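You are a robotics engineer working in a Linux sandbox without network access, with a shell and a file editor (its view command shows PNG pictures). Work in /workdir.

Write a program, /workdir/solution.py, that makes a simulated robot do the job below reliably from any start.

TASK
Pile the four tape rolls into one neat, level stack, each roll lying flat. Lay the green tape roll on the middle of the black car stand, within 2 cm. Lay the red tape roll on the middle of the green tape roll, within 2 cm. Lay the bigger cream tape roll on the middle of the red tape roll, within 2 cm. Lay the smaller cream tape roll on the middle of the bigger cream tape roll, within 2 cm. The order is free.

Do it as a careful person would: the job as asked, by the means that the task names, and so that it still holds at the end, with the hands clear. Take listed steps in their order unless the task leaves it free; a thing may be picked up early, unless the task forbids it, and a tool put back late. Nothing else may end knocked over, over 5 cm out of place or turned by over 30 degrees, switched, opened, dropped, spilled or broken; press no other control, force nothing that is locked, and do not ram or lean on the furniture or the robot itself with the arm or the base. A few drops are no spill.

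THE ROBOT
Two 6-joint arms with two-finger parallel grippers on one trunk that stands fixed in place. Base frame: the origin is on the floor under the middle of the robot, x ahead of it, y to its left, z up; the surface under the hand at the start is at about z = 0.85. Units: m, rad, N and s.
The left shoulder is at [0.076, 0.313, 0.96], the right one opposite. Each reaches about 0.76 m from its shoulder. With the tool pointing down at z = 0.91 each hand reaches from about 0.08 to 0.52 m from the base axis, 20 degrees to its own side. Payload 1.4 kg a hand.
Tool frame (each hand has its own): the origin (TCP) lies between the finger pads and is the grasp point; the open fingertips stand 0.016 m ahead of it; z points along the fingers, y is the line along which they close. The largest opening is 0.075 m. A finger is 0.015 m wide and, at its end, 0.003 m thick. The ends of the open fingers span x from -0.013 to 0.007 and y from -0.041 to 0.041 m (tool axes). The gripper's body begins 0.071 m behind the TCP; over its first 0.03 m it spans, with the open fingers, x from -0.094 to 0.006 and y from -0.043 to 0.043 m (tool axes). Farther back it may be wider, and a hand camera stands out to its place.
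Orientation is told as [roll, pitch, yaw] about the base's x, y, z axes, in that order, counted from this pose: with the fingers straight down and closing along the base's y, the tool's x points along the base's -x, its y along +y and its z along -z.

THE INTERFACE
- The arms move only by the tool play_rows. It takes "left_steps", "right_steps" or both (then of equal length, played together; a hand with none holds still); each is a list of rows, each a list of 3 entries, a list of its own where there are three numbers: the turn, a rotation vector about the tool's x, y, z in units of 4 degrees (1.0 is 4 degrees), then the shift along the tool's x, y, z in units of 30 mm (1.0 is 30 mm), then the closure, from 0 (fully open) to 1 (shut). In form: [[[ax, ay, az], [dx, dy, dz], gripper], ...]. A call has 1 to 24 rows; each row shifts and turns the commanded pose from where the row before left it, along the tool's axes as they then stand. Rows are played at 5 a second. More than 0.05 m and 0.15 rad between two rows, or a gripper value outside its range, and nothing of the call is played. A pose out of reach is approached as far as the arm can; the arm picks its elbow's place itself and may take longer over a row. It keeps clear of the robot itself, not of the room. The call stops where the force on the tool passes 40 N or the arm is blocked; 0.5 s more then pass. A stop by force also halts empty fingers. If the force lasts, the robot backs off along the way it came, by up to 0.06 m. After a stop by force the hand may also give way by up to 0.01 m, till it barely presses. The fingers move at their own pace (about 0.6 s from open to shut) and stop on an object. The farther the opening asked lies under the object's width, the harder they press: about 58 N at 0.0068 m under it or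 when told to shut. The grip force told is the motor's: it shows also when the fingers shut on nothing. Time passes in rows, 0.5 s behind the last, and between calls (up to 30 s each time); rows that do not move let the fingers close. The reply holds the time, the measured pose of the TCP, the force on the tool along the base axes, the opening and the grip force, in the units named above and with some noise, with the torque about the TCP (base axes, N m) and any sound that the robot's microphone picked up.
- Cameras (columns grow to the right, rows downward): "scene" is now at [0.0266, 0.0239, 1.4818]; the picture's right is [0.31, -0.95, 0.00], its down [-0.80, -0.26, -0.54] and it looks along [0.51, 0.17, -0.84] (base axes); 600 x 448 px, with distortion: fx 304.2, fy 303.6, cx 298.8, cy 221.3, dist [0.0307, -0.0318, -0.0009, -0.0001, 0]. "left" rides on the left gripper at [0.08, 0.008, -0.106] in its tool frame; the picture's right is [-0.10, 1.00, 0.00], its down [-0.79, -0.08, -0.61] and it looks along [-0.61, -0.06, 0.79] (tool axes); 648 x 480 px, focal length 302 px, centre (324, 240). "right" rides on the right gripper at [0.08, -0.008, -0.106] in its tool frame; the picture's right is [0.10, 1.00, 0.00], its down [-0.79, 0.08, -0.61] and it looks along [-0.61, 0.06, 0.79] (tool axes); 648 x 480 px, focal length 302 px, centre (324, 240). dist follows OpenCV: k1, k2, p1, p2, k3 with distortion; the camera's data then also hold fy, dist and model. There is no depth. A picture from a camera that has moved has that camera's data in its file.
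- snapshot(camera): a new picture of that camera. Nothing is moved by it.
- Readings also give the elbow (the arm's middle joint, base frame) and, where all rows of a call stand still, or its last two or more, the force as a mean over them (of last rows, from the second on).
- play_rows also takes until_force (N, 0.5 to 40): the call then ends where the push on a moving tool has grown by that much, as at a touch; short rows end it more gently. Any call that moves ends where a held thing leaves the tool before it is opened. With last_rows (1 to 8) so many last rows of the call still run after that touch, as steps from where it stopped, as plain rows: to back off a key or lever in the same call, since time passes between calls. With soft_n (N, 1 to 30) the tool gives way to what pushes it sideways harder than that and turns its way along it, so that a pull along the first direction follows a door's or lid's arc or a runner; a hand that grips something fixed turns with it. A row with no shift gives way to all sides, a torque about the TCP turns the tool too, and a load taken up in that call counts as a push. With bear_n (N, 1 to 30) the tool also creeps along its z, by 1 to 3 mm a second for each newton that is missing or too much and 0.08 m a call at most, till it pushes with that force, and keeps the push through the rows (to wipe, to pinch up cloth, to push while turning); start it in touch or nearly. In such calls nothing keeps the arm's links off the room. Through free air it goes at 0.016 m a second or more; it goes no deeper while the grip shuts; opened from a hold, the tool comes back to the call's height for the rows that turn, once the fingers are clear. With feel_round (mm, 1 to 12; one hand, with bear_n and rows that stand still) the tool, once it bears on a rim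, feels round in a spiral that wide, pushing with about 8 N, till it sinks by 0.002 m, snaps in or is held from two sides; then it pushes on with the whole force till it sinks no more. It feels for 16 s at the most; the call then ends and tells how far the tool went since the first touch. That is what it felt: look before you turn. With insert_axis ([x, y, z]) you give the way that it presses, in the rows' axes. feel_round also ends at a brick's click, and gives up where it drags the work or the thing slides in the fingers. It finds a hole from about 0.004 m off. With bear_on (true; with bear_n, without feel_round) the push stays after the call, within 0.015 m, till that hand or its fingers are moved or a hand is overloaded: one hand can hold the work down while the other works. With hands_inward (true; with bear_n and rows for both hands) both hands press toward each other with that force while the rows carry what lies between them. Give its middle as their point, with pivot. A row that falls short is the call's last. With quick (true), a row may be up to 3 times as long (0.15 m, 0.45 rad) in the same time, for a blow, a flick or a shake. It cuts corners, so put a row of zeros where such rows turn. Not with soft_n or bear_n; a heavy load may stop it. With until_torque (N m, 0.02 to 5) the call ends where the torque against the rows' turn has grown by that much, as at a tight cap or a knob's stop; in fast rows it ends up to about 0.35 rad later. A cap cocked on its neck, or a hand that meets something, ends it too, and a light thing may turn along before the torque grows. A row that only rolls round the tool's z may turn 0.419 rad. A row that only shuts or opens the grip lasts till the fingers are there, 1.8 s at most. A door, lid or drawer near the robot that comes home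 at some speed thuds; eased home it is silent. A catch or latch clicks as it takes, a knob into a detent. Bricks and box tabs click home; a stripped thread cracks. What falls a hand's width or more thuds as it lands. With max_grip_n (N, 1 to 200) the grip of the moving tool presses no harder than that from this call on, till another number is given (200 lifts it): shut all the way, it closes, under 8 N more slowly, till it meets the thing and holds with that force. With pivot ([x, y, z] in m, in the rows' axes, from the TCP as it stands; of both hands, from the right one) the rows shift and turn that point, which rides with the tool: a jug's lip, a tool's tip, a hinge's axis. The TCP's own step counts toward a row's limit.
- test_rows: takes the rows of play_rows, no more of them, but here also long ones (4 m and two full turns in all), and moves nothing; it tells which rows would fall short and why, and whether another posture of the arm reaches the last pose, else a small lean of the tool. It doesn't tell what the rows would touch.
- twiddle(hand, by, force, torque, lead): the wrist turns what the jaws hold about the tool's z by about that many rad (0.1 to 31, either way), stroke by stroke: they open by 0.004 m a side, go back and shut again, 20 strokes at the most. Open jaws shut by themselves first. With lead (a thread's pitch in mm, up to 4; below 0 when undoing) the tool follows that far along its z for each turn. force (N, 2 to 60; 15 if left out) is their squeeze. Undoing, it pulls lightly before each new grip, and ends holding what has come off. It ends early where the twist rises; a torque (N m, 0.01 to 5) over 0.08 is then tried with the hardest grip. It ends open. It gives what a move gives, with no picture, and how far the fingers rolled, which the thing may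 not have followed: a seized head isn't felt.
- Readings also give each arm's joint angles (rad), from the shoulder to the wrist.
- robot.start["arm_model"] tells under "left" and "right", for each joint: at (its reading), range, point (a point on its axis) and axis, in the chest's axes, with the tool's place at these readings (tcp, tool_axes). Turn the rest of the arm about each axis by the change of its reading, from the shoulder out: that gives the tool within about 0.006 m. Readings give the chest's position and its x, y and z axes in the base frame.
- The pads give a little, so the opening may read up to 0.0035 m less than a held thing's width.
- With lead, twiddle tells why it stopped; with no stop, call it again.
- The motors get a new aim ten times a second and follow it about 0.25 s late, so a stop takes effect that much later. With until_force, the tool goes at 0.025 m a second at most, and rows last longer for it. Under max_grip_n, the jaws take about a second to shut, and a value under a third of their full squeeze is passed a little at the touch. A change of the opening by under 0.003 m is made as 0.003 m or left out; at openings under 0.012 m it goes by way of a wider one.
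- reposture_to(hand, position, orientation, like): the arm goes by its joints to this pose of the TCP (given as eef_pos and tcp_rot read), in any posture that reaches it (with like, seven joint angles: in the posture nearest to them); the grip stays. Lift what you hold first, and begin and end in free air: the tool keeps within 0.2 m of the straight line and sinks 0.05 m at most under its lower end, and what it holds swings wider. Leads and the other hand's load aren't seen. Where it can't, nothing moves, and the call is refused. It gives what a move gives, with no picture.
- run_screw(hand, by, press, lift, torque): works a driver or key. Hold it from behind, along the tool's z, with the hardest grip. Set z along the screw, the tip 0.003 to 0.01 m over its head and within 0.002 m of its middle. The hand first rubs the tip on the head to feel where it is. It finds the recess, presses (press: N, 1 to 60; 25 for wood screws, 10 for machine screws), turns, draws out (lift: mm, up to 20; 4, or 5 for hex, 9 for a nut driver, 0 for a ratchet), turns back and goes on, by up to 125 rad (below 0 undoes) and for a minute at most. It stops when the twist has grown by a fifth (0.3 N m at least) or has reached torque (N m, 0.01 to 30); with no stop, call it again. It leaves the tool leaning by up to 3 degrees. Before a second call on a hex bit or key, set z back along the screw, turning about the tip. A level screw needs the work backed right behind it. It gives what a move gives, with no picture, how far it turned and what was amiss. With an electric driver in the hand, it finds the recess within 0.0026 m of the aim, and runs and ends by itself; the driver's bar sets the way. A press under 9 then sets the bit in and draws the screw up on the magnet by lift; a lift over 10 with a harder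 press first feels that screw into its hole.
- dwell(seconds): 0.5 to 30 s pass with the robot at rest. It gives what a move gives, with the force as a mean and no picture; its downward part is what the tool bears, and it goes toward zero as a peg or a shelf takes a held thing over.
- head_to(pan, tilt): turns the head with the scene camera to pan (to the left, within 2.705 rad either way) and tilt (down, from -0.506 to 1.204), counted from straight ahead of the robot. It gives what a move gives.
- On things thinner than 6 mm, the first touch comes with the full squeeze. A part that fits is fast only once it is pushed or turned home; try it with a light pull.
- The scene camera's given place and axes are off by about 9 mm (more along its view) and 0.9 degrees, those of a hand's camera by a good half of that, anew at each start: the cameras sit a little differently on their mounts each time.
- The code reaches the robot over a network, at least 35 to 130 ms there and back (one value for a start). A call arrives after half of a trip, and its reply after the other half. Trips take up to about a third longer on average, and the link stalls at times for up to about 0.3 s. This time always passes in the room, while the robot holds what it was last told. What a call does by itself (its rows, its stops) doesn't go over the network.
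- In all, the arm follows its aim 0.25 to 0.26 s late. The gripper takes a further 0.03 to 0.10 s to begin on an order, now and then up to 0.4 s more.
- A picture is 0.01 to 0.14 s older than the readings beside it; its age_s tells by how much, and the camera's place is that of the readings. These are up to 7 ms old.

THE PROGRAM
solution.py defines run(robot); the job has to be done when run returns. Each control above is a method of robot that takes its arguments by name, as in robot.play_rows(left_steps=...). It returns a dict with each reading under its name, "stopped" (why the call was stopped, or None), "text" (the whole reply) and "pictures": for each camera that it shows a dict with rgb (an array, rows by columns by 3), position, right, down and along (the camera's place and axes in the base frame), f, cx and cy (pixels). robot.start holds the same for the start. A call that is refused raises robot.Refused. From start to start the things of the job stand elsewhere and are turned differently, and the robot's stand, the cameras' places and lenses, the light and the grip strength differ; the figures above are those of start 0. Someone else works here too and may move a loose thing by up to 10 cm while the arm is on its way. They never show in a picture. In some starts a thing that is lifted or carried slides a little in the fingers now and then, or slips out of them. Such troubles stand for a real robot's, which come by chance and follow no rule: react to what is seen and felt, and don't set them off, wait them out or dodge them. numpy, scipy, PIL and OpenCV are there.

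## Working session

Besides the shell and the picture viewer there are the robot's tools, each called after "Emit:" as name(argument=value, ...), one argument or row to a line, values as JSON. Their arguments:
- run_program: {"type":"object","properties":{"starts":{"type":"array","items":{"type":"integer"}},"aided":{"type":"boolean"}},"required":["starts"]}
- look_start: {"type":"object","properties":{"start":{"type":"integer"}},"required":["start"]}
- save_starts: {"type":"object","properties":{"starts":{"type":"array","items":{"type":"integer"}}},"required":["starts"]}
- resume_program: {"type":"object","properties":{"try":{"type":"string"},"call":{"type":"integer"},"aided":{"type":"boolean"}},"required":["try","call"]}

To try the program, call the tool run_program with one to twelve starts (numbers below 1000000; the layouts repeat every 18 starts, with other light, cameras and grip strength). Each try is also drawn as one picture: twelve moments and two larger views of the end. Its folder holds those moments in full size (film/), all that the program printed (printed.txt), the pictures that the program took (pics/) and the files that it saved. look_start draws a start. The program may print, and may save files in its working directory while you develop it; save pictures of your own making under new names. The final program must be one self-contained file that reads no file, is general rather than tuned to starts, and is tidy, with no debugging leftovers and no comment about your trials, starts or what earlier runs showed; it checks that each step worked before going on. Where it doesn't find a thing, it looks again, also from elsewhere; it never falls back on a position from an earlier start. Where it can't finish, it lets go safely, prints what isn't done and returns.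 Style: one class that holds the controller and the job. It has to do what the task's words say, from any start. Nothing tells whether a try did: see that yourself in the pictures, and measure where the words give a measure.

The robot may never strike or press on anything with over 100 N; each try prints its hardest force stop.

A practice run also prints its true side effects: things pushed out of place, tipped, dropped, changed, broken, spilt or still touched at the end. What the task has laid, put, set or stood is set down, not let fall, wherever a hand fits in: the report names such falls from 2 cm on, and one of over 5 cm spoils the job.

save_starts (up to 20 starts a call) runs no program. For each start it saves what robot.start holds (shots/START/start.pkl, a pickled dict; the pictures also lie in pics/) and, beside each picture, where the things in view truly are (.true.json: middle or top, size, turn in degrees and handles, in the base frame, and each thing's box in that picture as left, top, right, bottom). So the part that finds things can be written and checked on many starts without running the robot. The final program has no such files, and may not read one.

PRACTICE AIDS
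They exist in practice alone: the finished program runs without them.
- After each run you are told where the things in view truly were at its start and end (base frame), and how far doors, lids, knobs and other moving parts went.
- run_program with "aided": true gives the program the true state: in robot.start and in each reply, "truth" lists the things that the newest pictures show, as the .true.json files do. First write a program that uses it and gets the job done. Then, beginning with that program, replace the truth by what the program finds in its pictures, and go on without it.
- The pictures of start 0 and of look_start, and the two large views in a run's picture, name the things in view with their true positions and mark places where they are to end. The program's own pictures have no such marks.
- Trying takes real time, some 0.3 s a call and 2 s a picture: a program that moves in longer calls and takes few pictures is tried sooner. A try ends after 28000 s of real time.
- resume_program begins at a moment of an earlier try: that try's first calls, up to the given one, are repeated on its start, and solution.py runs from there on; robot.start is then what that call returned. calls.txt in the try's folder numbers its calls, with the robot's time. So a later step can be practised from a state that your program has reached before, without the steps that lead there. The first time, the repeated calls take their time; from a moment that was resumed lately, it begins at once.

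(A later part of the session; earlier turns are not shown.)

```bash
cd /workdir && ls && wc -l src/*.py && cat build.sh && cat src/a_head.py src/b_motion.py
```

```text
__pycache__
build.sh
dev
pics
runs
shots
solution.py
src
src_v1
src_v2
src_v3
start0
tools_list.py
  143 src/a_head.py
  350 src/b_motion.py
  370 src/c_vision.py
  464 src/d_job.py
 1327 total
cd /workdir; cat src/a_head.py src/b_motion.py src/c_vision.py src/d_job.py > dev/core.py
if [ "$1" = final ]; then cp dev/core.py solution.py; else cat dev/core.py dev/debug.py > solution.py; fi
python3 -m py_compile solution.py
"""Stack four tape rolls on the car stand: green, red, big cream, small cream.

The scene camera finds the things roughly. Every grasp and every setting down is then
steered with the hand's own camera, by fitting the things' shapes to the picture's edges.
"""
import cv2
import numpy as np
from scipy.spatial.transform import Rotation

# The things (m). A roll's core is the dark disc or the card tube seen on its face.
BENCH_Z = 0.85
STAND = "car stand"
STAND_HEIGHT = 0.052
# Plates of the stand: half length, half width, corner radius, lower and upper height.
STAND_PLATES = ((0.054, 0.038, 0.008, 0.045, 0.052), (0.0615, 0.0475, 0.010, 0.0, 0.006))
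ROLLS = {
    "green roll": dict(radius=0.031, height=0.019, core=0.0205, hole=0.017, tint="green"),
    "red roll": dict(radius=0.031, height=0.019, core=0.0205, hole=0.017, tint="red"),
    "big cream roll": dict(radius=0.021, height=0.028, core=0.0127, hole=None, tint="cream"),
    "small cream roll": dict(radius=0.014, height=0.013, core=0.0078, hole=None, tint="cream"),
}
ORDER = list(ROLLS)
WORK_AREA = ((0.24, 0.82), (-0.50, 0.50))
FARTHEST_STAND, FARTHEST_ROLL = 0.66, 0.72  # from the nearer arm's upright axis

# The hand (tool frame, m).
SIDES = {"left": 1.0, "right": -1.0}
TOOL_DOWN = np.diag([-1.0, 1.0, -1.0])
MAX_GAP = 0.075
FINGER_TIP = np.array([0.0065, 0.0016, 0.0155])
PAD_POINT = np.array([0.0, 0.0, 0.008])
# Corners of one finger, with y counted outward from its pad.
FINGER_HULL = np.array([[0.006, 0.0, 0.016], [0.006, 0.003, 0.016], [-0.006, 0.0, 0.016],
                        [0.006, 0.019, -0.040], [0.006, 0.025, -0.058], [0.006, 0.0, -0.058],
                        [-0.080, 0.0, -0.060]])
RAIL_EDGE = np.array([[0.006, -0.065, -0.056], [0.006, 0.065, -0.056]])
# Balls (x, y, z, radius) that cover the hand behind its fingers: camera, stalk, rails, motor.
HAND_BALLS = np.array([[0.087, 0.0, -0.115, 0.019], [0.055, 0.0, -0.128, 0.012],
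                       [0.020, 0.0, -0.133, 0.012], [-0.008, 0.0, -0.078, 0.020],
                       [-0.008, 0.048, -0.068, 0.020], [-0.008, -0.048, -0.068, 0.020],
                       [-0.065, 0.040, -0.078, 0.028], [-0.065, -0.040, -0.078, 0.028],
                       [-0.044, 0.0, -0.110, 0.040], [-0.044, 0.0, -0.166, 0.045]])
# Balls along the camera's line of sight to the pads.
SIGHT_BALLS = np.array([[0.060, 0.0, -0.078, 0.004], [0.045, 0.0, -0.056, 0.006], [0.030, 0.0, -0.035, 0.008]])
ROW_TURN, ROW_SHIFT, MAX_ROWS = np.radians(4.0), 0.03, 24

# The arm (m): its upright axis, its links, and the wrist's place in the tool frame.
ARM_AXIS = np.array([0.06, 0.30, 0.96])
SHOULDER_OUT, UPPER_ARM, FOREARM, FOREARM_BEND, WRIST_LINK = 0.02, 0.264, 0.2522, 0.2402, 0.074
WRIST_POINT = np.array([-0.044, 0.0, -0.1663])
WRIST_PITCH_LIMIT, WRIST_ROLL_LIMIT, ELBOW_LIMIT = 1.536, 2.059, 3.054
JOINT_SLACK = np.array([2.0, 9.0, 8.0, 5.0, 1.5, 1.0]) * 1e-3  # how far (rad) each joint trails its aim
LEAST_REACH = 0.004  # spare reach that every aim keeps

# Choices.
TILTS = np.radians([12, 18, 24, 29, 33, 37, 40, 43, 46, 48, 50, 52])
SWINGS = np.radians([0, -12, 12, -25, 25, -40, 40, -55, 55])
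PARK, PARK_LOADED = np.array([0.27, 0.42, 1.02]), np.array([0.39, 0.30, 0.98])
HEAD_VIEWS = ((0.0, 0.92), (0.3, 0.8), (-0.3, 1.0))
HOVER, SET_BACK = 0.075, 0.025
DRAG_TILT, DRAG_ROLL, DRAG_WAY = np.radians(59), np.radians(45), 0.04
STRETCH_PER_ROW = 0.4  # change of 1 / sqrt(spare reach)
GRIP_FORCE, PAD_GIVE = 20.0, 0.001
SEARCH_SPOTS = ((0.44, 0.30, 1.07), (0.44, 0.10, 1.07), (0.28, 0.10, 1.07))
REACHES = (6, 5, 4, 3, 2.5, 2, 2, 2)  # how far (px) each round of a fit looks for edges
MAX_ROUNDS = 22

UP = np.array([0.0, 0.0, 1.0])
FLAT = np.eye(3)[None]
STAND_TURNS = Rotation.from_euler("z", np.arange(0, 180, 10)[:, None], degrees=True).as_matrix()
RIM_TURNS = Rotation.from_euler("yz", [(90, yaw) for yaw in range(0, 180, 20)], degrees=True).as_matrix()


def turn(vector):
    return Rotation.from_rotvec(vector).as_matrix()


def turn_vector(matrix):
    return Rotation.from_matrix(matrix).as_rotvec()


def squared_up(matrix):
    """The nearest exact rotation."""
    return Rotation.from_matrix(matrix).as_matrix()


def camera_axes(picture):
    return squared_up(np.array([picture["right"], picture["down"], picture["along"]], float).T)


def turn_between(a, b):
    """The shortest turn that takes the unit vector a to b."""
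    axis = np.cross(a, b)
    size = np.linalg.norm(axis)
    return turn(axis / max(size, 1e-9) * np.arctan2(size, a @ b))


def unit(vector):
    return vector / np.maximum(np.linalg.norm(vector, axis=-1, keepdims=True), 1e-9)


def ramp(value, low, high):
    return np.clip((value - low) / (high - low), 0.0, 1.0)


def grid(*axes):
    return np.stack(np.meshgrid(*axes, indexing="ij"), -1).reshape(-1, len(axes))


def around(reach, step):
    """Offsets from -reach to reach, with zero among them."""
    count = int(round(reach / step))
    return np.arange(-count, count + 1) * step


def tool_axes(heading, tilt):
    """The tool leaning outward by tilt toward a heading, its fingers closing level."""
    heading, tilt = np.broadcast_arrays(heading, tilt)
    angles = np.c_[-tilt.ravel(), heading.ravel()]
    return Rotation.from_euler("yz", angles).as_matrix().reshape(heading.shape + (3, 3)) @ TOOL_DOWN


def slant(thing):
    """The angle between a thing's axis and the upright."""
    return np.arccos(min(abs(thing["pose"][2, 2]), 1.0))


def on_rim(thing):
    return slant(thing) > np.pi / 4


def top_of(thing):
    if thing["name"] == STAND:
        return thing["at"][2]
    roll = ROLLS[thing["name"]]
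    return thing["at"][2] + (roll["radius"] if on_rim(thing) else roll["height"] / 2)


def apart(a, b):
    """Level distance between two points."""
    return float(np.linalg.norm((a - b)[:2]))


class TapeStacker:
    """Controller and job. A step that fails raises RuntimeError; the job then looks anew.

    A thing is a dict: name, at (a roll's middle, the middle of the stand's top) and pose.
    """

    def __init__(self, robot):
        self.robot = robot
        self.state = robot.start
        self.hands = {side: self.new_hand(side) for side in SIDES}
        self.things = {}
        self.stack = []  # each laid roll's middle, counted from the middle of the stand's top
        self.held = None
        self.scene_shifts = []
        self.lost = set()  # things that a hand didn't find where they were last seen
        self.fallen = set()  # rolls that may have come to stand on their rim
        self.false_leads = []  # names and places where a hand found nothing
        self.failed_ways = []  # places and headings of grasps that came to nothing
        self.bare_spots = np.zeros((0, 3))
        self.tries = dict.fromkeys(ORDER, 0)
        for side in SIDES:
            self.make_view(self.state["pictures"][side], side)

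    def new_hand(self, side):
        position, axes = self.read_pose(side)
        picture = self.state["pictures"][side]
        return dict(aim=(position, axes), closure=0.0, lean=np.eye(3), mount_shifts=[],
                    camera_axes=axes.T @ camera_axes(picture),
                    camera_place=axes.T @ (picture["position"] - position))

    # ------------------------------------------------------------------ moving

    def read_pose(self, side):
        axes = Rotation.from_euler("xyz", self.state[side + "_tcp_rot"]).as_matrix() @ TOOL_DOWN
        return np.array(self.state[side + "_eef_pos"], float), axes

    def pose(self, side):
        """The tool's pose, with its axes corrected by what its camera has shown."""
        position, axes = self.read_pose(side)
        return position, axes @ self.hands[side]["lean"]

    def gap(self, side):
        return self.state[side + "_finger_gap"]

    def play(self, side, aims):
        """Send the arm through a list of aims, one row each."""
        hand, rows = self.hands[side], []
        for (position, axes), (following, following_axes) in zip([hand["aim"]] + aims, aims):
            rows.append([(turn_vector(axes.T @ following_axes) / ROW_TURN).tolist(),
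                         (axes.T @ (following - position) / ROW_SHIFT).tolist(), hand["closure"]])
        for first in range(0, len(rows), MAX_ROWS):
            part = slice(first, first + MAX_ROWS)
            self.state = self.robot.play_rows(max_grip_n=GRIP_FORCE, **{side + "_steps": rows[part]})
            hand["aim"], stopped = aims[part][-1], self.state["stopped"]
            if stopped:
                hand["aim"] = self.read_pose(side)
                self.state = self.robot.play_rows(**{side + "_steps": [[[0.0] * 3, [0.0] * 3, hand["closure"]]] * 8})
            self.check_hold()
            if stopped:
                raise RuntimeError(f"the {side} arm stopped ({stopped})")
            if "out of reach" in self.state["text"]:
                self.reset_aim(side)
                return

    def reset_aim(self, side):
        """A row that falls short leaves the arm's aim unknown, so give it a new one close by."""
        hand = self.hands[side]
        hand["aim"] = self.read_pose(side)
        position, axes = self.within_reach(side, hand["aim"][0] + 0.005 * UP, self.pose(side)[1], 0.012)
        axes = axes @ hand["lean"].T
        self.state = self.robot.reposture_to(
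            hand=side, position=position.tolist(), like=list(self.state[side + "_joint angles"]),
            orientation=Rotation.from_matrix(axes @ TOOL_DOWN).as_euler("xyz").tolist())
        hand["aim"] = position, axes

    def check_hold(self):
        if self.held and self.gap(self.held["side"]) < 0.4 * ROLLS[self.held["name"]]["height"]:
            name, self.held = self.held["name"], None
            self.things.pop(name, None)
            self.fallen.add(name)
            raise RuntimeError(f"the {name} slipped out of the fingers")

    def move(self, side, *poses, step=0.04):
        """Straight legs through true poses, each eased in and out.

        A nearly straight arm strays from its readings when it bends fast, so it goes slowly there.
        """
        hand, aims = self.hands[side], []
        position, axes = hand["aim"]
        times = np.linspace(0, 1, 101)
        shares = (times * times * (3 - 2 * times))[:, None]
        for goal, goal_axes in poses:
            goal, goal_axes = self.within_reach(side, goal, goal_axes, LEAST_REACH)
            goal_axes = goal_axes @ hand["lean"].T
            shift, twist = goal - position, turn_vector(axes.T @ goal_axes)
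            reach = self.posture(side, position + shares * shift, axes @ turn(shares * twist) @ hand["lean"])[0]
            stretching = np.abs(np.diff(np.maximum(reach, 0.0015) ** -0.5)) / STRETCH_PER_ROW
            moving = 1.5 * max(np.linalg.norm(shift) / step, np.linalg.norm(twist) / 0.13) * np.diff(times)
            rows = np.r_[0.0, np.cumsum(np.maximum(stretching, moving) + 1e-6)]
            for share in np.interp(np.linspace(0, rows[-1], int(rows[-1]) + 2)[1:], rows, shares[:, 0]):
                aims.append((position + share * shift, axes @ turn(share * twist)))
            position, axes = goal, goal_axes
        self.play(side, aims + aims[-1:])

    def nudge(self, side, position, axes, tolerance=0.0015, rounds=3):
        """A short, exact move: the aim of each joint that has to turn leads by its slack."""
        hand = self.hands[side]
        for _ in range(rounds):
            now, now_axes = self.read_pose(side)
            rates = self.joint_rates(side)
            wanted, lead = (np.linalg.solve(rates, np.r_[p - now, turn_vector(a @ now_axes.T)])
                            for p, a in ((position, axes @ hand["lean"].T), hand["aim"]))
            way = np.sign(wanted) * (np.abs(wanted) > 0.2 * JOINT_SLACK)
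            extra = rates @ (way * np.clip(way * lead, JOINT_SLACK, 3 * JOINT_SLACK))
            self.move(side, (position + extra[:3], turn(extra[3:]) @ axes), step=0.008)
            if np.linalg.norm(self.read_pose(side)[0] - position) < tolerance:
                return

    def joint_rates(self, side):
        """How the tool shifts and turns with each of the six joints, one column a joint."""
        position, axes = self.read_pose(side)
        shoulder, elbow, wrist = self.posture(side, *self.pose(side))[2]
        base, centre = ARM_AXIS * [1, SIDES[side], 1], position + axes @ WRIST_POINT
        normal = unit(np.cross(UP, shoulder - base))
        joints = ((base, UP), (shoulder, normal), (elbow, normal), (wrist, normal),
                  (centre, unit(np.cross(normal, centre - wrist))), (centre, axes[:, 2]))
        return np.array([np.r_[np.cross(axis, position - point), axis] for point, axis in joints]).T

    def set_gap(self, side, gap):
        hand = self.hands[side]
        hand["closure"] = float(np.clip(1 - gap / MAX_GAP, 0.0, 1.0))
        self.play(side, [hand["aim"]] * 4)

    def travel(self, side, goal):
        """Go to a pose, by a raised way where the straight one passes too near to something."""
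        start, ways = self.pose(side), []
        things = [thing for name, thing in self.things.items()
                  if not (self.held and name == self.held["name"])]
        for rise in (None, 0.0, 0.03, 0.06, 0.09, 0.12):
            way = [start, goal]
            if rise is not None:
                level = max(start[0][2], goal[0][2]) + rise
                way[1:1] = [self.within_reach(side, np.r_[p[:2], level], axes, 0.01) for p, axes in way]
            shares = np.linspace(0, 1, 20)[:, None]
            positions = np.vstack([a[0] + shares * (b[0] - a[0]) for a, b in zip(way, way[1:])])
            axes = np.vstack([a[1] @ turn(shares * turn_vector(a[1].T @ b[1])) for a, b in zip(way, way[1:])])
            room = self.clearance(side, positions, axes, things, self.gap(side), self.held)
            ways.append((room.min(), way))
            if room.min() >= min(0.035, room[0] - 0.002, room[-1] - 0.002):
                ways = ways[-1:]
                break
        self.move(side, *max(ways, key=lambda entry: entry[0])[1][1:], step=0.03 if self.held else 0.045)

    def withdraw(self, side, height):
        """Up and clear of whatever is under the fingers."""
        position, axes = self.pose(side)
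        self.move(side, self.hover(side, position, axes, min(height, 0.025)),
                  self.hover(side, position, axes, height), step=0.02)

    def park(self, side):
        """Take a hand out of the scene camera's way."""
        goal = (PARK_LOADED if self.held and self.held["side"] == side else PARK) * [1, SIDES[side], 1]
        position = self.pose(side)[0]
        if np.linalg.norm(position - goal) < 0.03:
            return
        low = self.top_near(position) + 0.06 - position[2]
        if low > 0.005:
            self.withdraw(side, low)
        self.travel(side, (goal, tool_axes(self.bearing(side, goal), np.radians(15))))

    def top_near(self, position):
        """The height of what stands around a place."""
        return max([BENCH_Z + 0.02] + [top_of(thing) for name, thing in self.things.items()
                                       if apart(thing["at"], position) < 0.1
                                       and not (self.held and name == self.held["name"])])

    # ------------------------------------------------------------------ reach and room

    @staticmethod
    def bearing(side, position):
        offset = position - ARM_AXIS * [1, SIDES[side], 1]
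        return np.arctan2(offset[..., 1], offset[..., 0])

    def posture(self, side, position, axes):
        """Spare reach (m), spare joint travel (rad), and the shoulder, elbow and wrist."""
        base, axes = ARM_AXIS * [1, SIDES[side], 1], axes @ self.hands[side]["lean"].T
        centre = position + axes @ WRIST_POINT
        outward = unit((centre - base) * [1, 1, 0])
        normal, pointing = np.cross(UP, outward), axes[..., 2]
        link = unit(pointing - normal * (pointing * normal).sum(-1, keepdims=True))
        shoulder, wrist = base + SHOULDER_OUT * outward, centre - WRIST_LINK * link
        out, up = ((wrist - shoulder) * outward).sum(-1), (wrist - shoulder)[..., 2]
        span = np.hypot(out, up)
        bend = np.arccos(np.clip((span ** 2 - UPPER_ARM ** 2 - FOREARM ** 2) / (2 * UPPER_ARM * FOREARM), -1, 1))
        lift = np.arctan2(out, up) - np.arctan2(FOREARM * np.sin(bend), UPPER_ARM + FOREARM * np.cos(bend))
        elbow = shoulder + UPPER_ARM * (outward * np.sin(lift)[..., None] + UP * np.cos(lift)[..., None])
        pitch = np.pi - np.arctan2((link * outward).sum(-1), -link[..., 2]) - lift - bend - FOREARM_BEND
        roll = np.arccos(np.clip((axes[..., 0] * np.cross(normal, link)).sum(-1), -1, 1))
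        travel = np.min([WRIST_PITCH_LIMIT - np.abs(pitch), WRIST_ROLL_LIMIT - roll,
                         ELBOW_LIMIT - bend - FOREARM_BEND], axis=0)
        return UPPER_ARM + FOREARM - span, travel, (shoulder, elbow, wrist)

    def within_reach(self, side, position, axes, margin):
        """The pose, drawn toward the shoulder and leant outward as far as the arm needs it."""
        for _ in range(60):
            reach, travel, _ = self.posture(side, position, axes)
            bearing = self.bearing(side, position)
            if reach < margin:
                inward = -np.array([np.cos(bearing), np.sin(bearing), 0.0])
                position = position + inward * (margin - reach + 2e-4)
            elif travel < 5 * (margin - LEAST_REACH) + 0.005:
                axes = turn(0.015 * np.array([np.sin(bearing), -np.cos(bearing), 0.0])) @ axes
            else:
                break
        return position, axes

    def hover(self, side, position, axes, height):
        return self.within_reach(side, position + height * UP, axes, min(LEAST_REACH + 0.1 * max(height, 0.0), 0.012))

    def lookout(self, side, position, axes):
        """A pose above and short of a goal, from which the hand's camera sees all round it."""
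        position = position + HOVER * UP - SET_BACK * unit(axes[:, 2] * [1, 1, 0])
        return self.within_reach(side, position, axes, 0.018)

    def clearance(self, side, position, axes, things, gap=None, held=None):
        """Least distance of hand, arm and line of sight from the things; with a gap, of the fingers too."""
        balls = [HAND_BALLS, SIGHT_BALLS]
        if gap is not None:
            balls += [[[0.0, sign * (gap / 2 + 0.002), 0.009, 0.008],
                       [-0.008, sign * (gap / 2 + 0.006), -0.022, 0.015]] for sign in (-1, 1)]
        if held:
            roll, angles = ROLLS[held["name"]], np.arange(8) * np.pi / 4
            rim = np.c_[np.cos(angles), np.sin(angles), 0 * angles] @ held["pose"].T
            size = roll["height"] / 2
            balls.append(np.c_[held["at"] + rim * (roll["radius"] - 0.7 * size), np.full(8, size)])
        balls = np.vstack(balls)
        shoulder, elbow, wrist = self.posture(side, position, axes)[2]
        links = [a + t * (b - a) for a, b in ((shoulder, elbow), (elbow, wrist)) for t in (0.4, 0.6, 0.8, 1)]
        centres = np.concatenate([position[..., None, :] + balls[:, :3] @ np.swapaxes(axes, -1, -2),
                                  np.stack(links, -2)], -2)
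        radii = np.r_[balls[:, 3], np.full(len(links), 0.038)]
        room = centres[..., 0, 2] - radii[0] - BENCH_Z + 0.007
        for thing in things:
            offset = centres[..., :2] - thing["at"][:2]
            if thing["name"] == STAND:
                beyond = np.abs(offset @ thing["pose"][:2, :2]) - STAND_PLATES[1][:2]
                level = np.linalg.norm(np.maximum(beyond, 0.0), axis=-1)
            else:
                level = np.maximum(np.linalg.norm(offset, axis=-1) - ROLLS[thing["name"]]["radius"], 0.0)
            above = np.maximum(centres[..., 2] - top_of(thing), 0.0)
            room = np.minimum(room, (np.hypot(level, above) - radii).min(-1))
        return room

    # ------------------------------------------------------------------ planning

    @staticmethod
    def opening(name):
        return min(MAX_GAP, 2 * ROLLS[name]["radius"] + 0.026)

    @staticmethod
    def grip_point(name, middle, axes):
        """Where the TCP is when the pads hold a roll, with their tips above its lower face."""
        height = ROLLS[name]["height"]
        position = middle - axes @ PAD_POINT
        position[..., 2] = middle[..., 2] - height / 2 + 0.001 + 0.19 * height - (axes @ FINGER_TIP)[..., 2]
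        return position

    def pose_costs(self, side, name, middles, tilts=TILTS, axis=UP):
        """For each middle and tilt: the cost of handling the roll there, and the best heading.

        A roll on its rim is best met along its axis, where its face shows.
        """
        middles = middles[:, None, None]
        headings = self.bearing(side, middles) + SWINGS + 0 * tilts[:, None]
        axes = tool_axes(headings, tilts[:, None])
        position = self.grip_point(name, middles, axes)
        reach, travel, _ = self.posture(side, position, axes)
        others = [thing for other, thing in self.things.items() if other != name]
        beside = [thing for thing in others if top_of(thing) > middles[..., 2].min()]
        drawn_back = position + 0.025 * (UP - unit(axes[..., 2] * [1, 1, 0]))
        room = np.min([self.clearance(side, position, axes, others),
                       self.clearance(side, drawn_back, axes, others),
                       self.clearance(side, position, axes, beside, self.opening(name)) + 0.005], axis=0)
        cost = (np.abs(SWINGS) + 5 * ramp(-reach, -0.035, 0.0) ** 2 + 2 * ramp(-travel, -0.15, 0.0)
                + 4 * ramp(-room, -0.035, 0.0) ** 2 + 6 * (axes[..., 1] @ axis) ** 2
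                + 1500 * (np.maximum(0.006 - reach, 0) + np.maximum(0.008 - room, 0) + np.maximum(-0.1 * travel, 0)))
        for place, heading in self.failed_ways:
            near = np.linalg.norm((middles - place)[..., :2], axis=-1) < 0.025
            cost += 3 * near * ramp(np.cos(headings - heading), 0.8, 1.0)
        best = cost.argmin(-1)[..., None]
        return np.take_along_axis(cost, best, -1)[..., 0], np.take_along_axis(headings, best, -1)[..., 0]

    def seat(self, name, support):
        """The middle of a roll that lies centred on a support."""
        return np.r_[support["at"][:2], top_of(support) + ROLLS[name]["height"] / 2]

    def free_spots(self, name):
        """Bare places on the bench where a roll can be put down to be taken anew."""
        spots = self.bare_spots + UP * ROLLS[name]["height"] / 2
        for other, thing in self.things.items():
            if other != name:
                size = 0.08 if other == STAND else ROLLS[other]["radius"]
                far = np.linalg.norm((spots - thing["at"])[:, :2], axis=1)
                spots = spots[far > size + ROLLS[name]["radius"] + 0.03]
        return spots

    def onward_costs(self, name, spots):
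        """The cost of taking a roll from each spot straight to the stack."""
        goal = self.seat(name, self.support_of(name))[None]
        return np.min([self.pose_costs(side, name, spots)[0] + self.pose_costs(side, name, goal)[0]
                       + self.tilt_costs(TILTS) for side in SIDES], axis=(0, 2))

    @staticmethod
    def tilt_costs(tilts):
        return 2.0 * (tilts / TILTS[-1]) ** 3

    def plan_pick(self, name, sides):
        """The hand and its axes for a grasp, with an eye to where the roll has to go."""
        middle = self.things[name]["at"][None].copy()
        if middle[0, 2] < BENCH_Z + STAND_HEIGHT - 0.01:
            middle[0, 2] = BENCH_Z + ROLLS[name]["height"] / 2
        goal = self.seat(name, self.support_of(name))[None]
        spots = self.free_spots(name)
        onward = self.onward_costs(name, spots)[:, None] + 4.0 if len(spots) else None
        plans = []
        for side in sides:
            cost, headings = self.pose_costs(side, name, middle, axis=self.things[name]["pose"][:, 2])
            after = self.pose_costs(side, name, goal)[0][0]
            if len(spots):
                after = np.minimum(after, (self.pose_costs(side, name, spots)[0] + onward).min(0))
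            total = cost[0] + after + self.tilt_costs(TILTS)
            best = total.argmin()
            plans.append((total[best], side, tool_axes(headings[0, best], TILTS[best])))
        return min(plans, key=lambda plan: plan[0])[1:]

    def plan_place(self, side, name, aside):
        """Where the held roll goes (None for the stack, or a spot) and the tool's heading there."""
        tilt = np.array([np.arctan2(-self.held["pose"][0, 2], -self.held["pose"][2, 2])])
        cost, headings = self.pose_costs(side, name, self.seat(name, self.support_of(name))[None], tilt)
        spots = self.free_spots(name)
        if (aside or cost[0, 0] > 6.0) and len(spots):
            spot_costs, spot_headings = self.pose_costs(side, name, spots, tilt)
            total = spot_costs[:, 0] + self.onward_costs(name, spots) + 4.0
            if aside or total.min() < cost[0, 0]:
                return spots[total.argmin()], spot_headings[total.argmin(), 0]
        return None, headings[0, 0]

    def support_of(self, name):
        return self.things[([STAND] + ORDER)[ORDER.index(name)]]
```

```bash
cd /workdir && cat src/c_vision.py
```

```text
    # ------------------------------------------------------------------ pictures

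    def make_view(self, picture, side=None):
        """A picture with its camera and the colour maps that the searches use."""
        image = cv2.GaussianBlur(picture["rgb"].astype(np.float32), (0, 0), 0.7)
        pixels = image[::4, ::4].reshape(-1, 3)
        ranked = pixels[np.argsort(pixels.sum(1))]
        white = ranked[int(0.7 * len(ranked)):int(0.9 * len(ranked))].mean(0)
        image = image / np.maximum(white, 1.0)
        red, green, blue = np.moveaxis(image + 0.03, -1, 0)
        view = dict(
            side=side, image=image, light=image.mean(-1),
            green=ramp(1 - np.maximum(red, blue) / green, 0.08, 0.25),
            red=ramp(1 - np.maximum(green, blue) / red, 0.35, 0.55),
            cream=1 - 2 * blue / (red + green),
            position=np.array(picture["position"], float),
            axes=camera_axes(picture),
            focal=np.array([picture["f"], picture.get("fy", picture["f"])]),
            centre=np.array([picture["cx"], picture["cy"]]), dist=picture.get("dist"),
            covered=np.zeros(image.shape[:2], np.float32))
        if side:
            hand = self.hands[side]
            view["read_tool"] = view["axes"] @ hand["camera_axes"].T
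            view["tcp"] = view["position"] - view["read_tool"] @ hand["camera_place"]
            view["gap"] = self.gap(side)
            self.seat_camera(view)
            self.measure_mount(view)
            self.mask_gripper(view)
        return view

    def seat_camera(self, view):
        """Place a hand's camera by what is known of its mount and of the wrist's error."""
        hand = self.hands[view["side"]]
        shift = np.median(hand["mount_shifts"], axis=0) if hand["mount_shifts"] else 0.0
        view["tool"] = view["read_tool"] @ hand["lean"]
        view["position"] = view["tcp"] + view["tool"] @ (hand["camera_place"] + shift)
        view["axes"] = view["tool"] @ hand["camera_axes"]

    @staticmethod
    def project(view, points):
        local = (points - view["position"]) @ view["axes"]
        xy = local[..., :2] / np.maximum(local[..., 2:], 1e-3)
        if view["dist"] is not None:
            k1, k2, p1, p2, k3 = view["dist"]
            x, y = xy[..., 0], xy[..., 1]
            r2 = np.minimum(x * x + y * y, 2.0)
            radial = 1 + r2 * (k1 + r2 * (k2 + r2 * k3))
            xy = np.stack([x * radial + 2 * p1 * x * y + p2 * (r2 + 2 * x * x),
                           y * radial + 2 * p2 * x * y + p1 * (r2 + 2 * y * y)], -1)
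        return xy * view["focal"] + view["centre"]

    @staticmethod
    def sample(image, pixels, outside=None):
        """Values of an image at pixels given in an array of shape (rows, columns, 2)."""
        border = cv2.BORDER_REPLICATE if outside is None else cv2.BORDER_CONSTANT
        pixels = np.clip(pixels, -1e4, 1e4).astype(np.float32)
        return cv2.remap(image, pixels, None, cv2.INTER_LINEAR, borderMode=border,
                         borderValue=outside or 0.0)

    def on_hand(self, view, points):
        return self.project(view, view["tcp"] + points @ view["tool"].T)

    def measure_mount(self, view):
        """Find from the fingertips in the picture how the camera sits on its mount."""
        if view["gap"] < 0.04 or self.held:
            return
        hand = self.hands[view["side"]]
        tips = (FINGER_TIP + [0, view["gap"] / 2, 0]) * [[1, -1, 1], [1, 1, 1]]
        seen = [self.find_fingertip(view, pixel) for pixel in self.on_hand(view, tips)]
        if any(pixel is None for pixel in seen):
            return
        rays = unit(np.c_[(np.array(seen) - view["centre"]) / view["focal"], [1, 1]]
                    @ hand["camera_axes"].T)
        across = np.vstack([np.eye(3) - np.outer(ray, ray) for ray in rays])
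        wanted = np.r_[across[:3] @ tips[0], across[3:] @ tips[1]]
        place = np.linalg.lstsq(across, wanted, rcond=None)[0]
        shift = place - hand["camera_place"]
        if np.linalg.norm(across @ place - wanted) < 0.0015 and np.linalg.norm(shift) < 0.03:
            hand["mount_shifts"].append(shift)
            self.seat_camera(view)

    @staticmethod
    def find_fingertip(view, pixel):
        """The top of the dark wedge near a pixel, or None where its background is dark."""
        zoom, half = 4, 50
        left, top = np.round(pixel).astype(int) - half
        patch = view["light"][max(top, 0):top + 2 * half, max(left, 0):left + 2 * half]
        if patch.shape != (2 * half, 2 * half):
            return None
        patch = cv2.resize(patch, None, fx=zoom, fy=zoom, interpolation=cv2.INTER_LINEAR)
        dark, bright = np.percentile(patch[-40:], 5), np.median(patch[:40])
        if dark > 0.6 * bright:
            return None
        labels = cv2.connectedComponents((patch < (dark + bright) / 2).astype(np.uint8))[1]
        lowest = labels[-1][labels[-1] > 0]
        if not len(lowest):
            return None
        wedge = labels == np.bincount(lowest).argmax()
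        widths = wedge.sum(1) / zoom
        row = int(np.argmax(widths >= 2))
        if not 2 * zoom < row < len(wedge) - 14 * zoom:
            return None
        if widths[row + 3 * zoom] > 11 or not 7 < widths[row + 12 * zoom] < 21:
            return None
        column = np.nonzero(wedge[row + zoom])[0].mean()
        return np.array([left + (column + 0.5) / zoom - 0.5, top + row / zoom - 0.5])

    def mask_gripper(self, view):
        view["fingers"] = np.zeros_like(view["covered"])
        for sign in (-1, 1):
            hull = (FINGER_HULL + [0, view["gap"] / 2, 0]) * [1, sign, 1]
            self.paint(view["fingers"], self.on_hand(view, hull), 4)
        rail = self.on_hand(view, RAIL_EDGE)
        self.paint(view["covered"], np.vstack([rail, rail + [0, 300]]), 4)

    @staticmethod
    def paint(mask, pixels, margin):
        hull = cv2.convexHull(np.round(np.clip(pixels, -1e4, 1e4)).astype(np.int32))
        cv2.fillConvexPoly(mask, hull, 1.0)
        cv2.polylines(mask, [hull], True, 1.0, 2 * margin)

    def behind(self, view, things):
        """The same view with everything masked that these rolls cover."""
        view = dict(view, covered=view["covered"].copy())
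        for thing in things:
            self.paint(view["covered"], self.project(view, self.outline(view, thing)[0]),
                       3 if view["side"] else 1)
        return view

    def visible(self, view, points, pixels):
        hidden = self.sample(view["covered"], pixels, 1.0) > 0.5
        if view["side"]:
            beside = np.abs((points - view["tcp"]) @ view["tool"][:, 1]) > view["gap"] / 2 + 0.003
            hidden |= beside & (self.sample(view["fingers"], pixels) > 0.5)
        return ~hidden

    # ------------------------------------------------------------------ coarse search

    def probe(self, view, key, points):
        """Map values at points of shape (guesses, samples, 3); NaN where they are hidden."""
        pixels = self.project(view, points)
        return np.where(self.visible(view, points, pixels), self.sample(view[key], pixels), np.nan)

    @staticmethod
    def average(values, otherwise):
        """Mean of each row's visible values; rows with few of them lean toward a default."""
        count = np.isfinite(values).sum(1)
        missing = np.maximum(0.35 * values.shape[1] - count, 0.0)
        return (np.nansum(values, 1) + missing * otherwise) / (count + missing)

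    @staticmethod
    def rings(view, middles, pose):
        """Gives a function for points on circles about a roll's axis, laid out toward the camera."""
        eye = (view["position"] - middles) @ pose
        toward, axis = unit(eye * [1, 1, 0]) @ pose.T, np.sign(eye[:, 2:]) * pose[:, 2]
        across = np.cross(axis, toward)

        def ring(size, height, angles):
            return (middles + height * axis)[:, None] + size * (
                toward[:, None] * np.cos(angles)[:, None] + across[:, None] * np.sin(angles)[:, None])

        return ring

    def roll_scores(self, view, name, middles, pose, on_bench):
        """How well a roll with its middle at each of these places explains the picture (0 to 1)."""
        roll, ring = ROLLS[name], self.rings(view, middles, pose)
        radius, core, top = roll["radius"], roll["core"], roll["height"] / 2
        full, near = np.linspace(0, 2 * np.pi, 12, endpoint=False), np.linspace(-1.2, 1.2, 7)
        face = ring((radius + core) / 2, top, full)
        wall = np.hstack([ring(radius, 0.5 * top, near), ring(radius, -0.5 * top, near)])
        outside = np.hstack([ring(radius + 0.006, -top, near), ring(radius + 0.006, top, near + np.pi),
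                             ring(radius + 0.006, 0.0, np.array([-1.5, 1.5]))])
        clear = 1.0
        if on_bench:
            clear = np.prod([ramp(self.average(ramp(self.probe(view, "light", points), 0.4, 0.65), 1.0), 0.3, 0.7)
                             for points in (outside, ring(radius + 0.03, -top, 1.5 * near))], axis=0)
        if roll["tint"] != "cream":
            tint = roll["tint"]
            taped = self.average(self.probe(view, tint, np.hstack([face, wall])), 0.0)
            bare = np.hstack([ring(0.7 * core, top, full), outside])
            return clear * (taped - self.average(self.probe(view, tint, bare), 0.3))
        disc = np.hstack([ring(0.65 * core, top, full), ring(0.0, top, full[:3])])
        face_light, disc_light = self.probe(view, "light", face), self.probe(view, "light", disc)
        bright, dark = self.average(face_light, 0.0), self.average(disc_light, 1.0)
        uneven = (self.average(np.abs(face_light - bright[:, None]), 0.2)
                  + self.average(np.abs(disc_light - dark[:, None]), 0.2))
        contrast = (bright - dark - uneven) / np.maximum(bright, 0.6)
        yellow = self.average(ramp(self.probe(view, "cream", wall), 0.0, 0.07), 0.5)
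        lit = ramp(self.average(self.probe(view, "light", wall), 0.6), 0.25, 0.45)
        body = np.hstack([face, disc, wall])
        tinted = self.average(self.probe(view, "green", body) + self.probe(view, "red", body), 0.0)
        plain = 1 - ramp(tinted, 0.0, 0.05 if on_bench else 0.25)
        return clear * contrast / 0.6 * lit * (0.6 + 0.4 * yellow) * plain

    def stand_scores(self, view, middles, pose, on_bench):
        """How well the stand, with its top's middle at each of these places, fits (0 to 1)."""
        inside, outside = [], []
        for plate, facing in zip(STAND_PLATES, (-1, 1)):
            rim, normals = self.plate_rim(plate, 4)
            normals = normals @ pose.T
            rim = middles[:, None] + rim @ pose.T + UP * (plate[4] - STAND_HEIGHT)
            free = facing * ((view["position"] - rim) * normals).sum(-1) > 0
            shown = True
            if self.stack:
                offset = (rim - middles[:, None]) * [1, 1, 0]
                away = unit((middles - view["position"]) * [1, 1, 0])[:, None]
                shown = (offset * away).sum(-1) < 0.7 * np.linalg.norm(offset, axis=-1)
            inside.append(np.where(shown, self.probe(view, "light", rim - 0.006 * normals), np.nan))
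            outside.append(np.where(shown & free, self.probe(view, "light", rim + 0.009 * normals), np.nan))
        inside, outside = np.hstack(inside), np.hstack(outside)
        bench = self.average(np.where(outside > 0.6, outside, np.nan), 0.8)[:, None]
        turned = 0.0 if on_bench else abs(pose[:, 0] @ self.things[STAND]["pose"][:, 1])
        return (self.average(ramp(outside / bench, 0.55, 0.8), 0.3)
                - self.average(ramp(inside / bench, 0.6, 0.85), 1.0) - 0.15 * turned)

    def search(self, view, name, places, poses, on_bench):
        """Up to four likely, distinct places for a thing, as things with a score."""
        scores = np.zeros((len(poses), len(places)))
        for row, pose in zip(scores, poses):
            for part in np.array_split(np.arange(len(places)), len(places) // 10000 + 1):
                part = part[self.promising(view, name, places[part], pose)]
                if len(part) and name == STAND:
                    row[part] = self.stand_scores(view, places[part], pose, on_bench)
                elif len(part):
                    row[part] = self.roll_scores(view, name, places[part], pose, on_bench)
        turns, scores, found = scores.argmax(0), scores.max(0), []
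        while len(found) < 4 and scores.max() > self.least_score(view, name):
            best = scores.argmax()
            found.append(dict(name=name, at=places[best], pose=poses[turns[best]], score=scores[best]))
            scores[np.linalg.norm(places - places[best], axis=1) < 0.02] = 0.0
        return found

    @staticmethod
    def least_score(view, name):
        """The small roll's core is only a few blurred pixels in the scene camera."""
        return 0.4 if name == STAND else 0.18 if name == ORDER[-1] and not view["side"] else 0.3

    def promising(self, view, name, places, pose):
        """A quick test that rules out most places: some of the thing's colour has to be there."""
        ring, cross = self.rings(view, places, pose), np.arange(4) * np.pi / 2
        if name == STAND:
            light = self.probe(view, "light", ring(0.034, 0.0, cross))
            return ((light > 0.75).sum(1) < 3) & (light < 0.75).any(1)
        roll = ROLLS[name]
        if roll["tint"] == "cream":
            return (self.probe(view, "light", ring(0.4 * roll["core"], roll["height"] / 2, cross)) < 0.82).any(1)
        return (self.probe(view, roll["tint"], ring(0.026, roll["height"] / 2, cross)) > 0.4).any(1)

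    # ------------------------------------------------------------------ edge fit

    @staticmethod
    def plate_rim(plate, count):
        """Points along a rounded plate's rim and their outward normals, in its own axes."""
        length, width, corner = plate[:3]
        points, normals = [], []
        for quarter in range(4):
            out, along = turn(UP * quarter * np.pi / 2).T[:2]
            depth, half = (length, width) if quarter % 2 == 0 else (width, length)
            points += [out * depth + along * (half - corner) * t for t in np.linspace(-1, 1, count)]
            normals += [out] * count + [unit(out + along)]
            points.append(out * (depth - corner) + along * (half - corner) + normals[-1] * corner)
        return np.array(points), np.array(normals)

    def outline(self, view, thing):
        """A thing's edges as this camera sees them.

        Gives points, the edge's direction at each, a direction out of the shape, and a sign:
        1 where the picture must get brighter outward, -1 darker, 0 where it may do either.
        """
        eye = (view["position"] - thing["at"]) @ thing["pose"]
        parts = self.stand_edges(eye) if thing["name"] == STAND else self.roll_edges(thing["name"], eye)
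        points, outward = (np.vstack([part[i] for part in parts]) for i in (0, 1))
        along = np.vstack([np.broadcast_to(part[2], part[0].shape) for part in parts])
        signs = np.concatenate([np.full(len(part[0]), part[3]) for part in parts])
        shape = thing["pose"].T @ thing.get("squash", np.eye(3))
        return thing["at"] + points @ shape, along @ shape, outward @ shape, signs

    @staticmethod
    def roll_edges(name, eye):
        roll = ROLLS[name]
        radius, top = roll["radius"], UP * roll["height"] / 2 * (1 if eye[2] >= 0 else -1)
        bearing = np.arctan2(eye[1], eye[0])
        grazing = np.arccos(min(1.0, radius / max(np.hypot(eye[0], eye[1]), 1e-6)))
        angles = (np.arange(48) - 23.5) * np.pi / 24
        out = np.c_[np.cos(bearing + angles), np.sin(bearing + angles), 0 * angles]
        along, near = np.cross(UP, out), np.abs(angles) < grazing
        face_seen = abs(eye[2]) - abs(top[2]) > 0.05 * np.linalg.norm(eye)
        rim = near | face_seen
        parts = [(out[rim] * radius + top, out[rim], along[rim], 0),
                 (out[near] * radius - top, out[near], along[near], 0)]
        for angle in (bearing - grazing, bearing + grazing) if grazing > 0.3 else ():
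            flank = np.tile([np.cos(angle), np.sin(angle), 0.0], (7, 1))
            parts.append((flank * radius + np.linspace(-0.7, 0.7, 7)[:, None] * top, flank, UP, 0))
        if face_seen and roll["hole"]:
            parts += [(out * roll["core"] + top, out, along, -1), (out * roll["hole"] + top, out, along, 1)]
        elif face_seen:
            parts.append((out * roll["core"] + top, out, along, 1))
        return parts

    def stand_edges(self, eye):
        parts = []
        for plate, other in zip(STAND_PLATES, STAND_PLATES[::-1]):
            rim, normals = self.plate_rim(plate, 14)
            facing = ((eye - rim) * normals).sum(1) > 0
            rim = rim + UP * (np.where(facing, plate[3], plate[4])[:, None] - STAND_HEIGHT)
            # An edge that is seen against the other plate, or hidden by it, doesn't show.
            shows = np.ones(len(rim), bool)
            for level in other[3:]:
                share = (level - STAND_HEIGHT - eye[2]) / (rim[:, 2:] - eye[2])
                shows &= (np.abs(eye + share * (rim - eye))[:, :2] > np.add(other[:2], 0.003)).any(1)
            parts.append((rim[shows], normals[shows], np.cross(UP, normals[shows]), 1))
        return parts

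    def find_edges(self, view, pixels, normals, signs, reach):
        """Offset (px) and strength of the likeliest edge along each normal."""
        steps = np.arange(-reach - 1.0, reach + 1.01, 0.5)
        colours = self.sample(view["image"], pixels[:, None] + steps[:, None] * normals[:, None])
        change = colours[:, 2:] - colours[:, :-2]
        brighter = change.mean(-1)
        strength = np.sqrt(brighter ** 2 + 3 * ((change - brighter[..., None]) ** 2).mean(-1))
        strength *= brighter * signs[:, None] >= 0
        before, here, after = strength[:, :-2], strength[:, 1:-1], strength[:, 2:]
        steps = steps[2:-2]
        peaks = np.where((here >= before) & (here > after), here, 0.0)
        chosen = np.arange(len(pixels)), np.argmax(np.sqrt(peaks) * np.exp(-(steps / reach) ** 2), 1)
        bend = np.minimum(before - 2 * here + after, -1e-9)[chosen]
        return steps[chosen[1]] + np.clip(0.25 * (before - after)[chosen] / bend, -0.5, 0.5), peaks[chosen]

    def fit(self, view, start, spread, tilt_spread, reaches=REACHES):
        """Fit a thing's pose to the picture's edges, held near its start by the two spreads.

        The result's support is the share of its visible edges that the picture confirms.
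        """
        thing = dict(start, support=0.0, shown=0.0)
        yaw_spread = 0.3 if thing["name"] == STAND or on_rim(thing) else 1e-3
        stiffness = 1 / np.r_[np.broadcast_to(spread, 3), tilt_spread, tilt_spread, yaw_spread] ** 2
        for reach in reaches:
            points, along, outward, signs = self.outline(view, thing)
            if not len(points):
                break
            pixels = self.project(view, points)
            normals = unit(self.project(view, points + 1e-4 * along) - pixels)[:, ::-1] * [1, -1]

            def motion(direction):
                return ((self.project(view, points + 1e-4 * direction) - pixels) * normals).sum(1) / 1e-4

            normals *= np.where(motion(outward) < 0, -1, 1)[:, None]
            shown = self.visible(view, points[None], pixels[None])[0]
            tube = signs < 0
            offsets, strengths = self.find_edges(view, pixels, normals, np.maximum(signs, 0), reach)
            if tube.any():
                inner = self.find_edges(self.tinted(view, thing), pixels[tube], normals[tube],
                                        -signs[tube], reach)
                offsets[tube], strengths[tube] = inner
            weights = shown * ramp(strengths, 0.008, 0.05) / (1 + (offsets / (0.25 * reach)) ** 2)
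            slopes = np.array([motion(axis) for axis in np.eye(3)]
                              + [motion(np.cross(axis, points - thing["at"])) for axis in np.eye(3)]).T
            strayed = np.r_[thing["at"] - start["at"], turn_vector(thing["pose"] @ start["pose"].T)]
            step = np.linalg.solve(slopes.T @ (slopes * weights[:, None]) + np.diag(stiffness),
                                   slopes.T @ (weights * offsets) - stiffness * strayed)
            confirmed = shown & (np.abs(offsets) < 1.0) & (strengths > 0.015)
            thing.update(at=thing["at"] + step[:3], pose=squared_up(turn(step[3:]) @ thing["pose"]),
                         support=confirmed.sum() / max(shown.sum(), 20), shown=shown.mean())
        return thing

    @staticmethod
    def tinted(view, thing):
        """The view with the roll's tint in place of its colours."""
        return dict(image=cv2.merge([0.3 * view[ROLLS[thing["name"]]["tint"]]] * 3))
```

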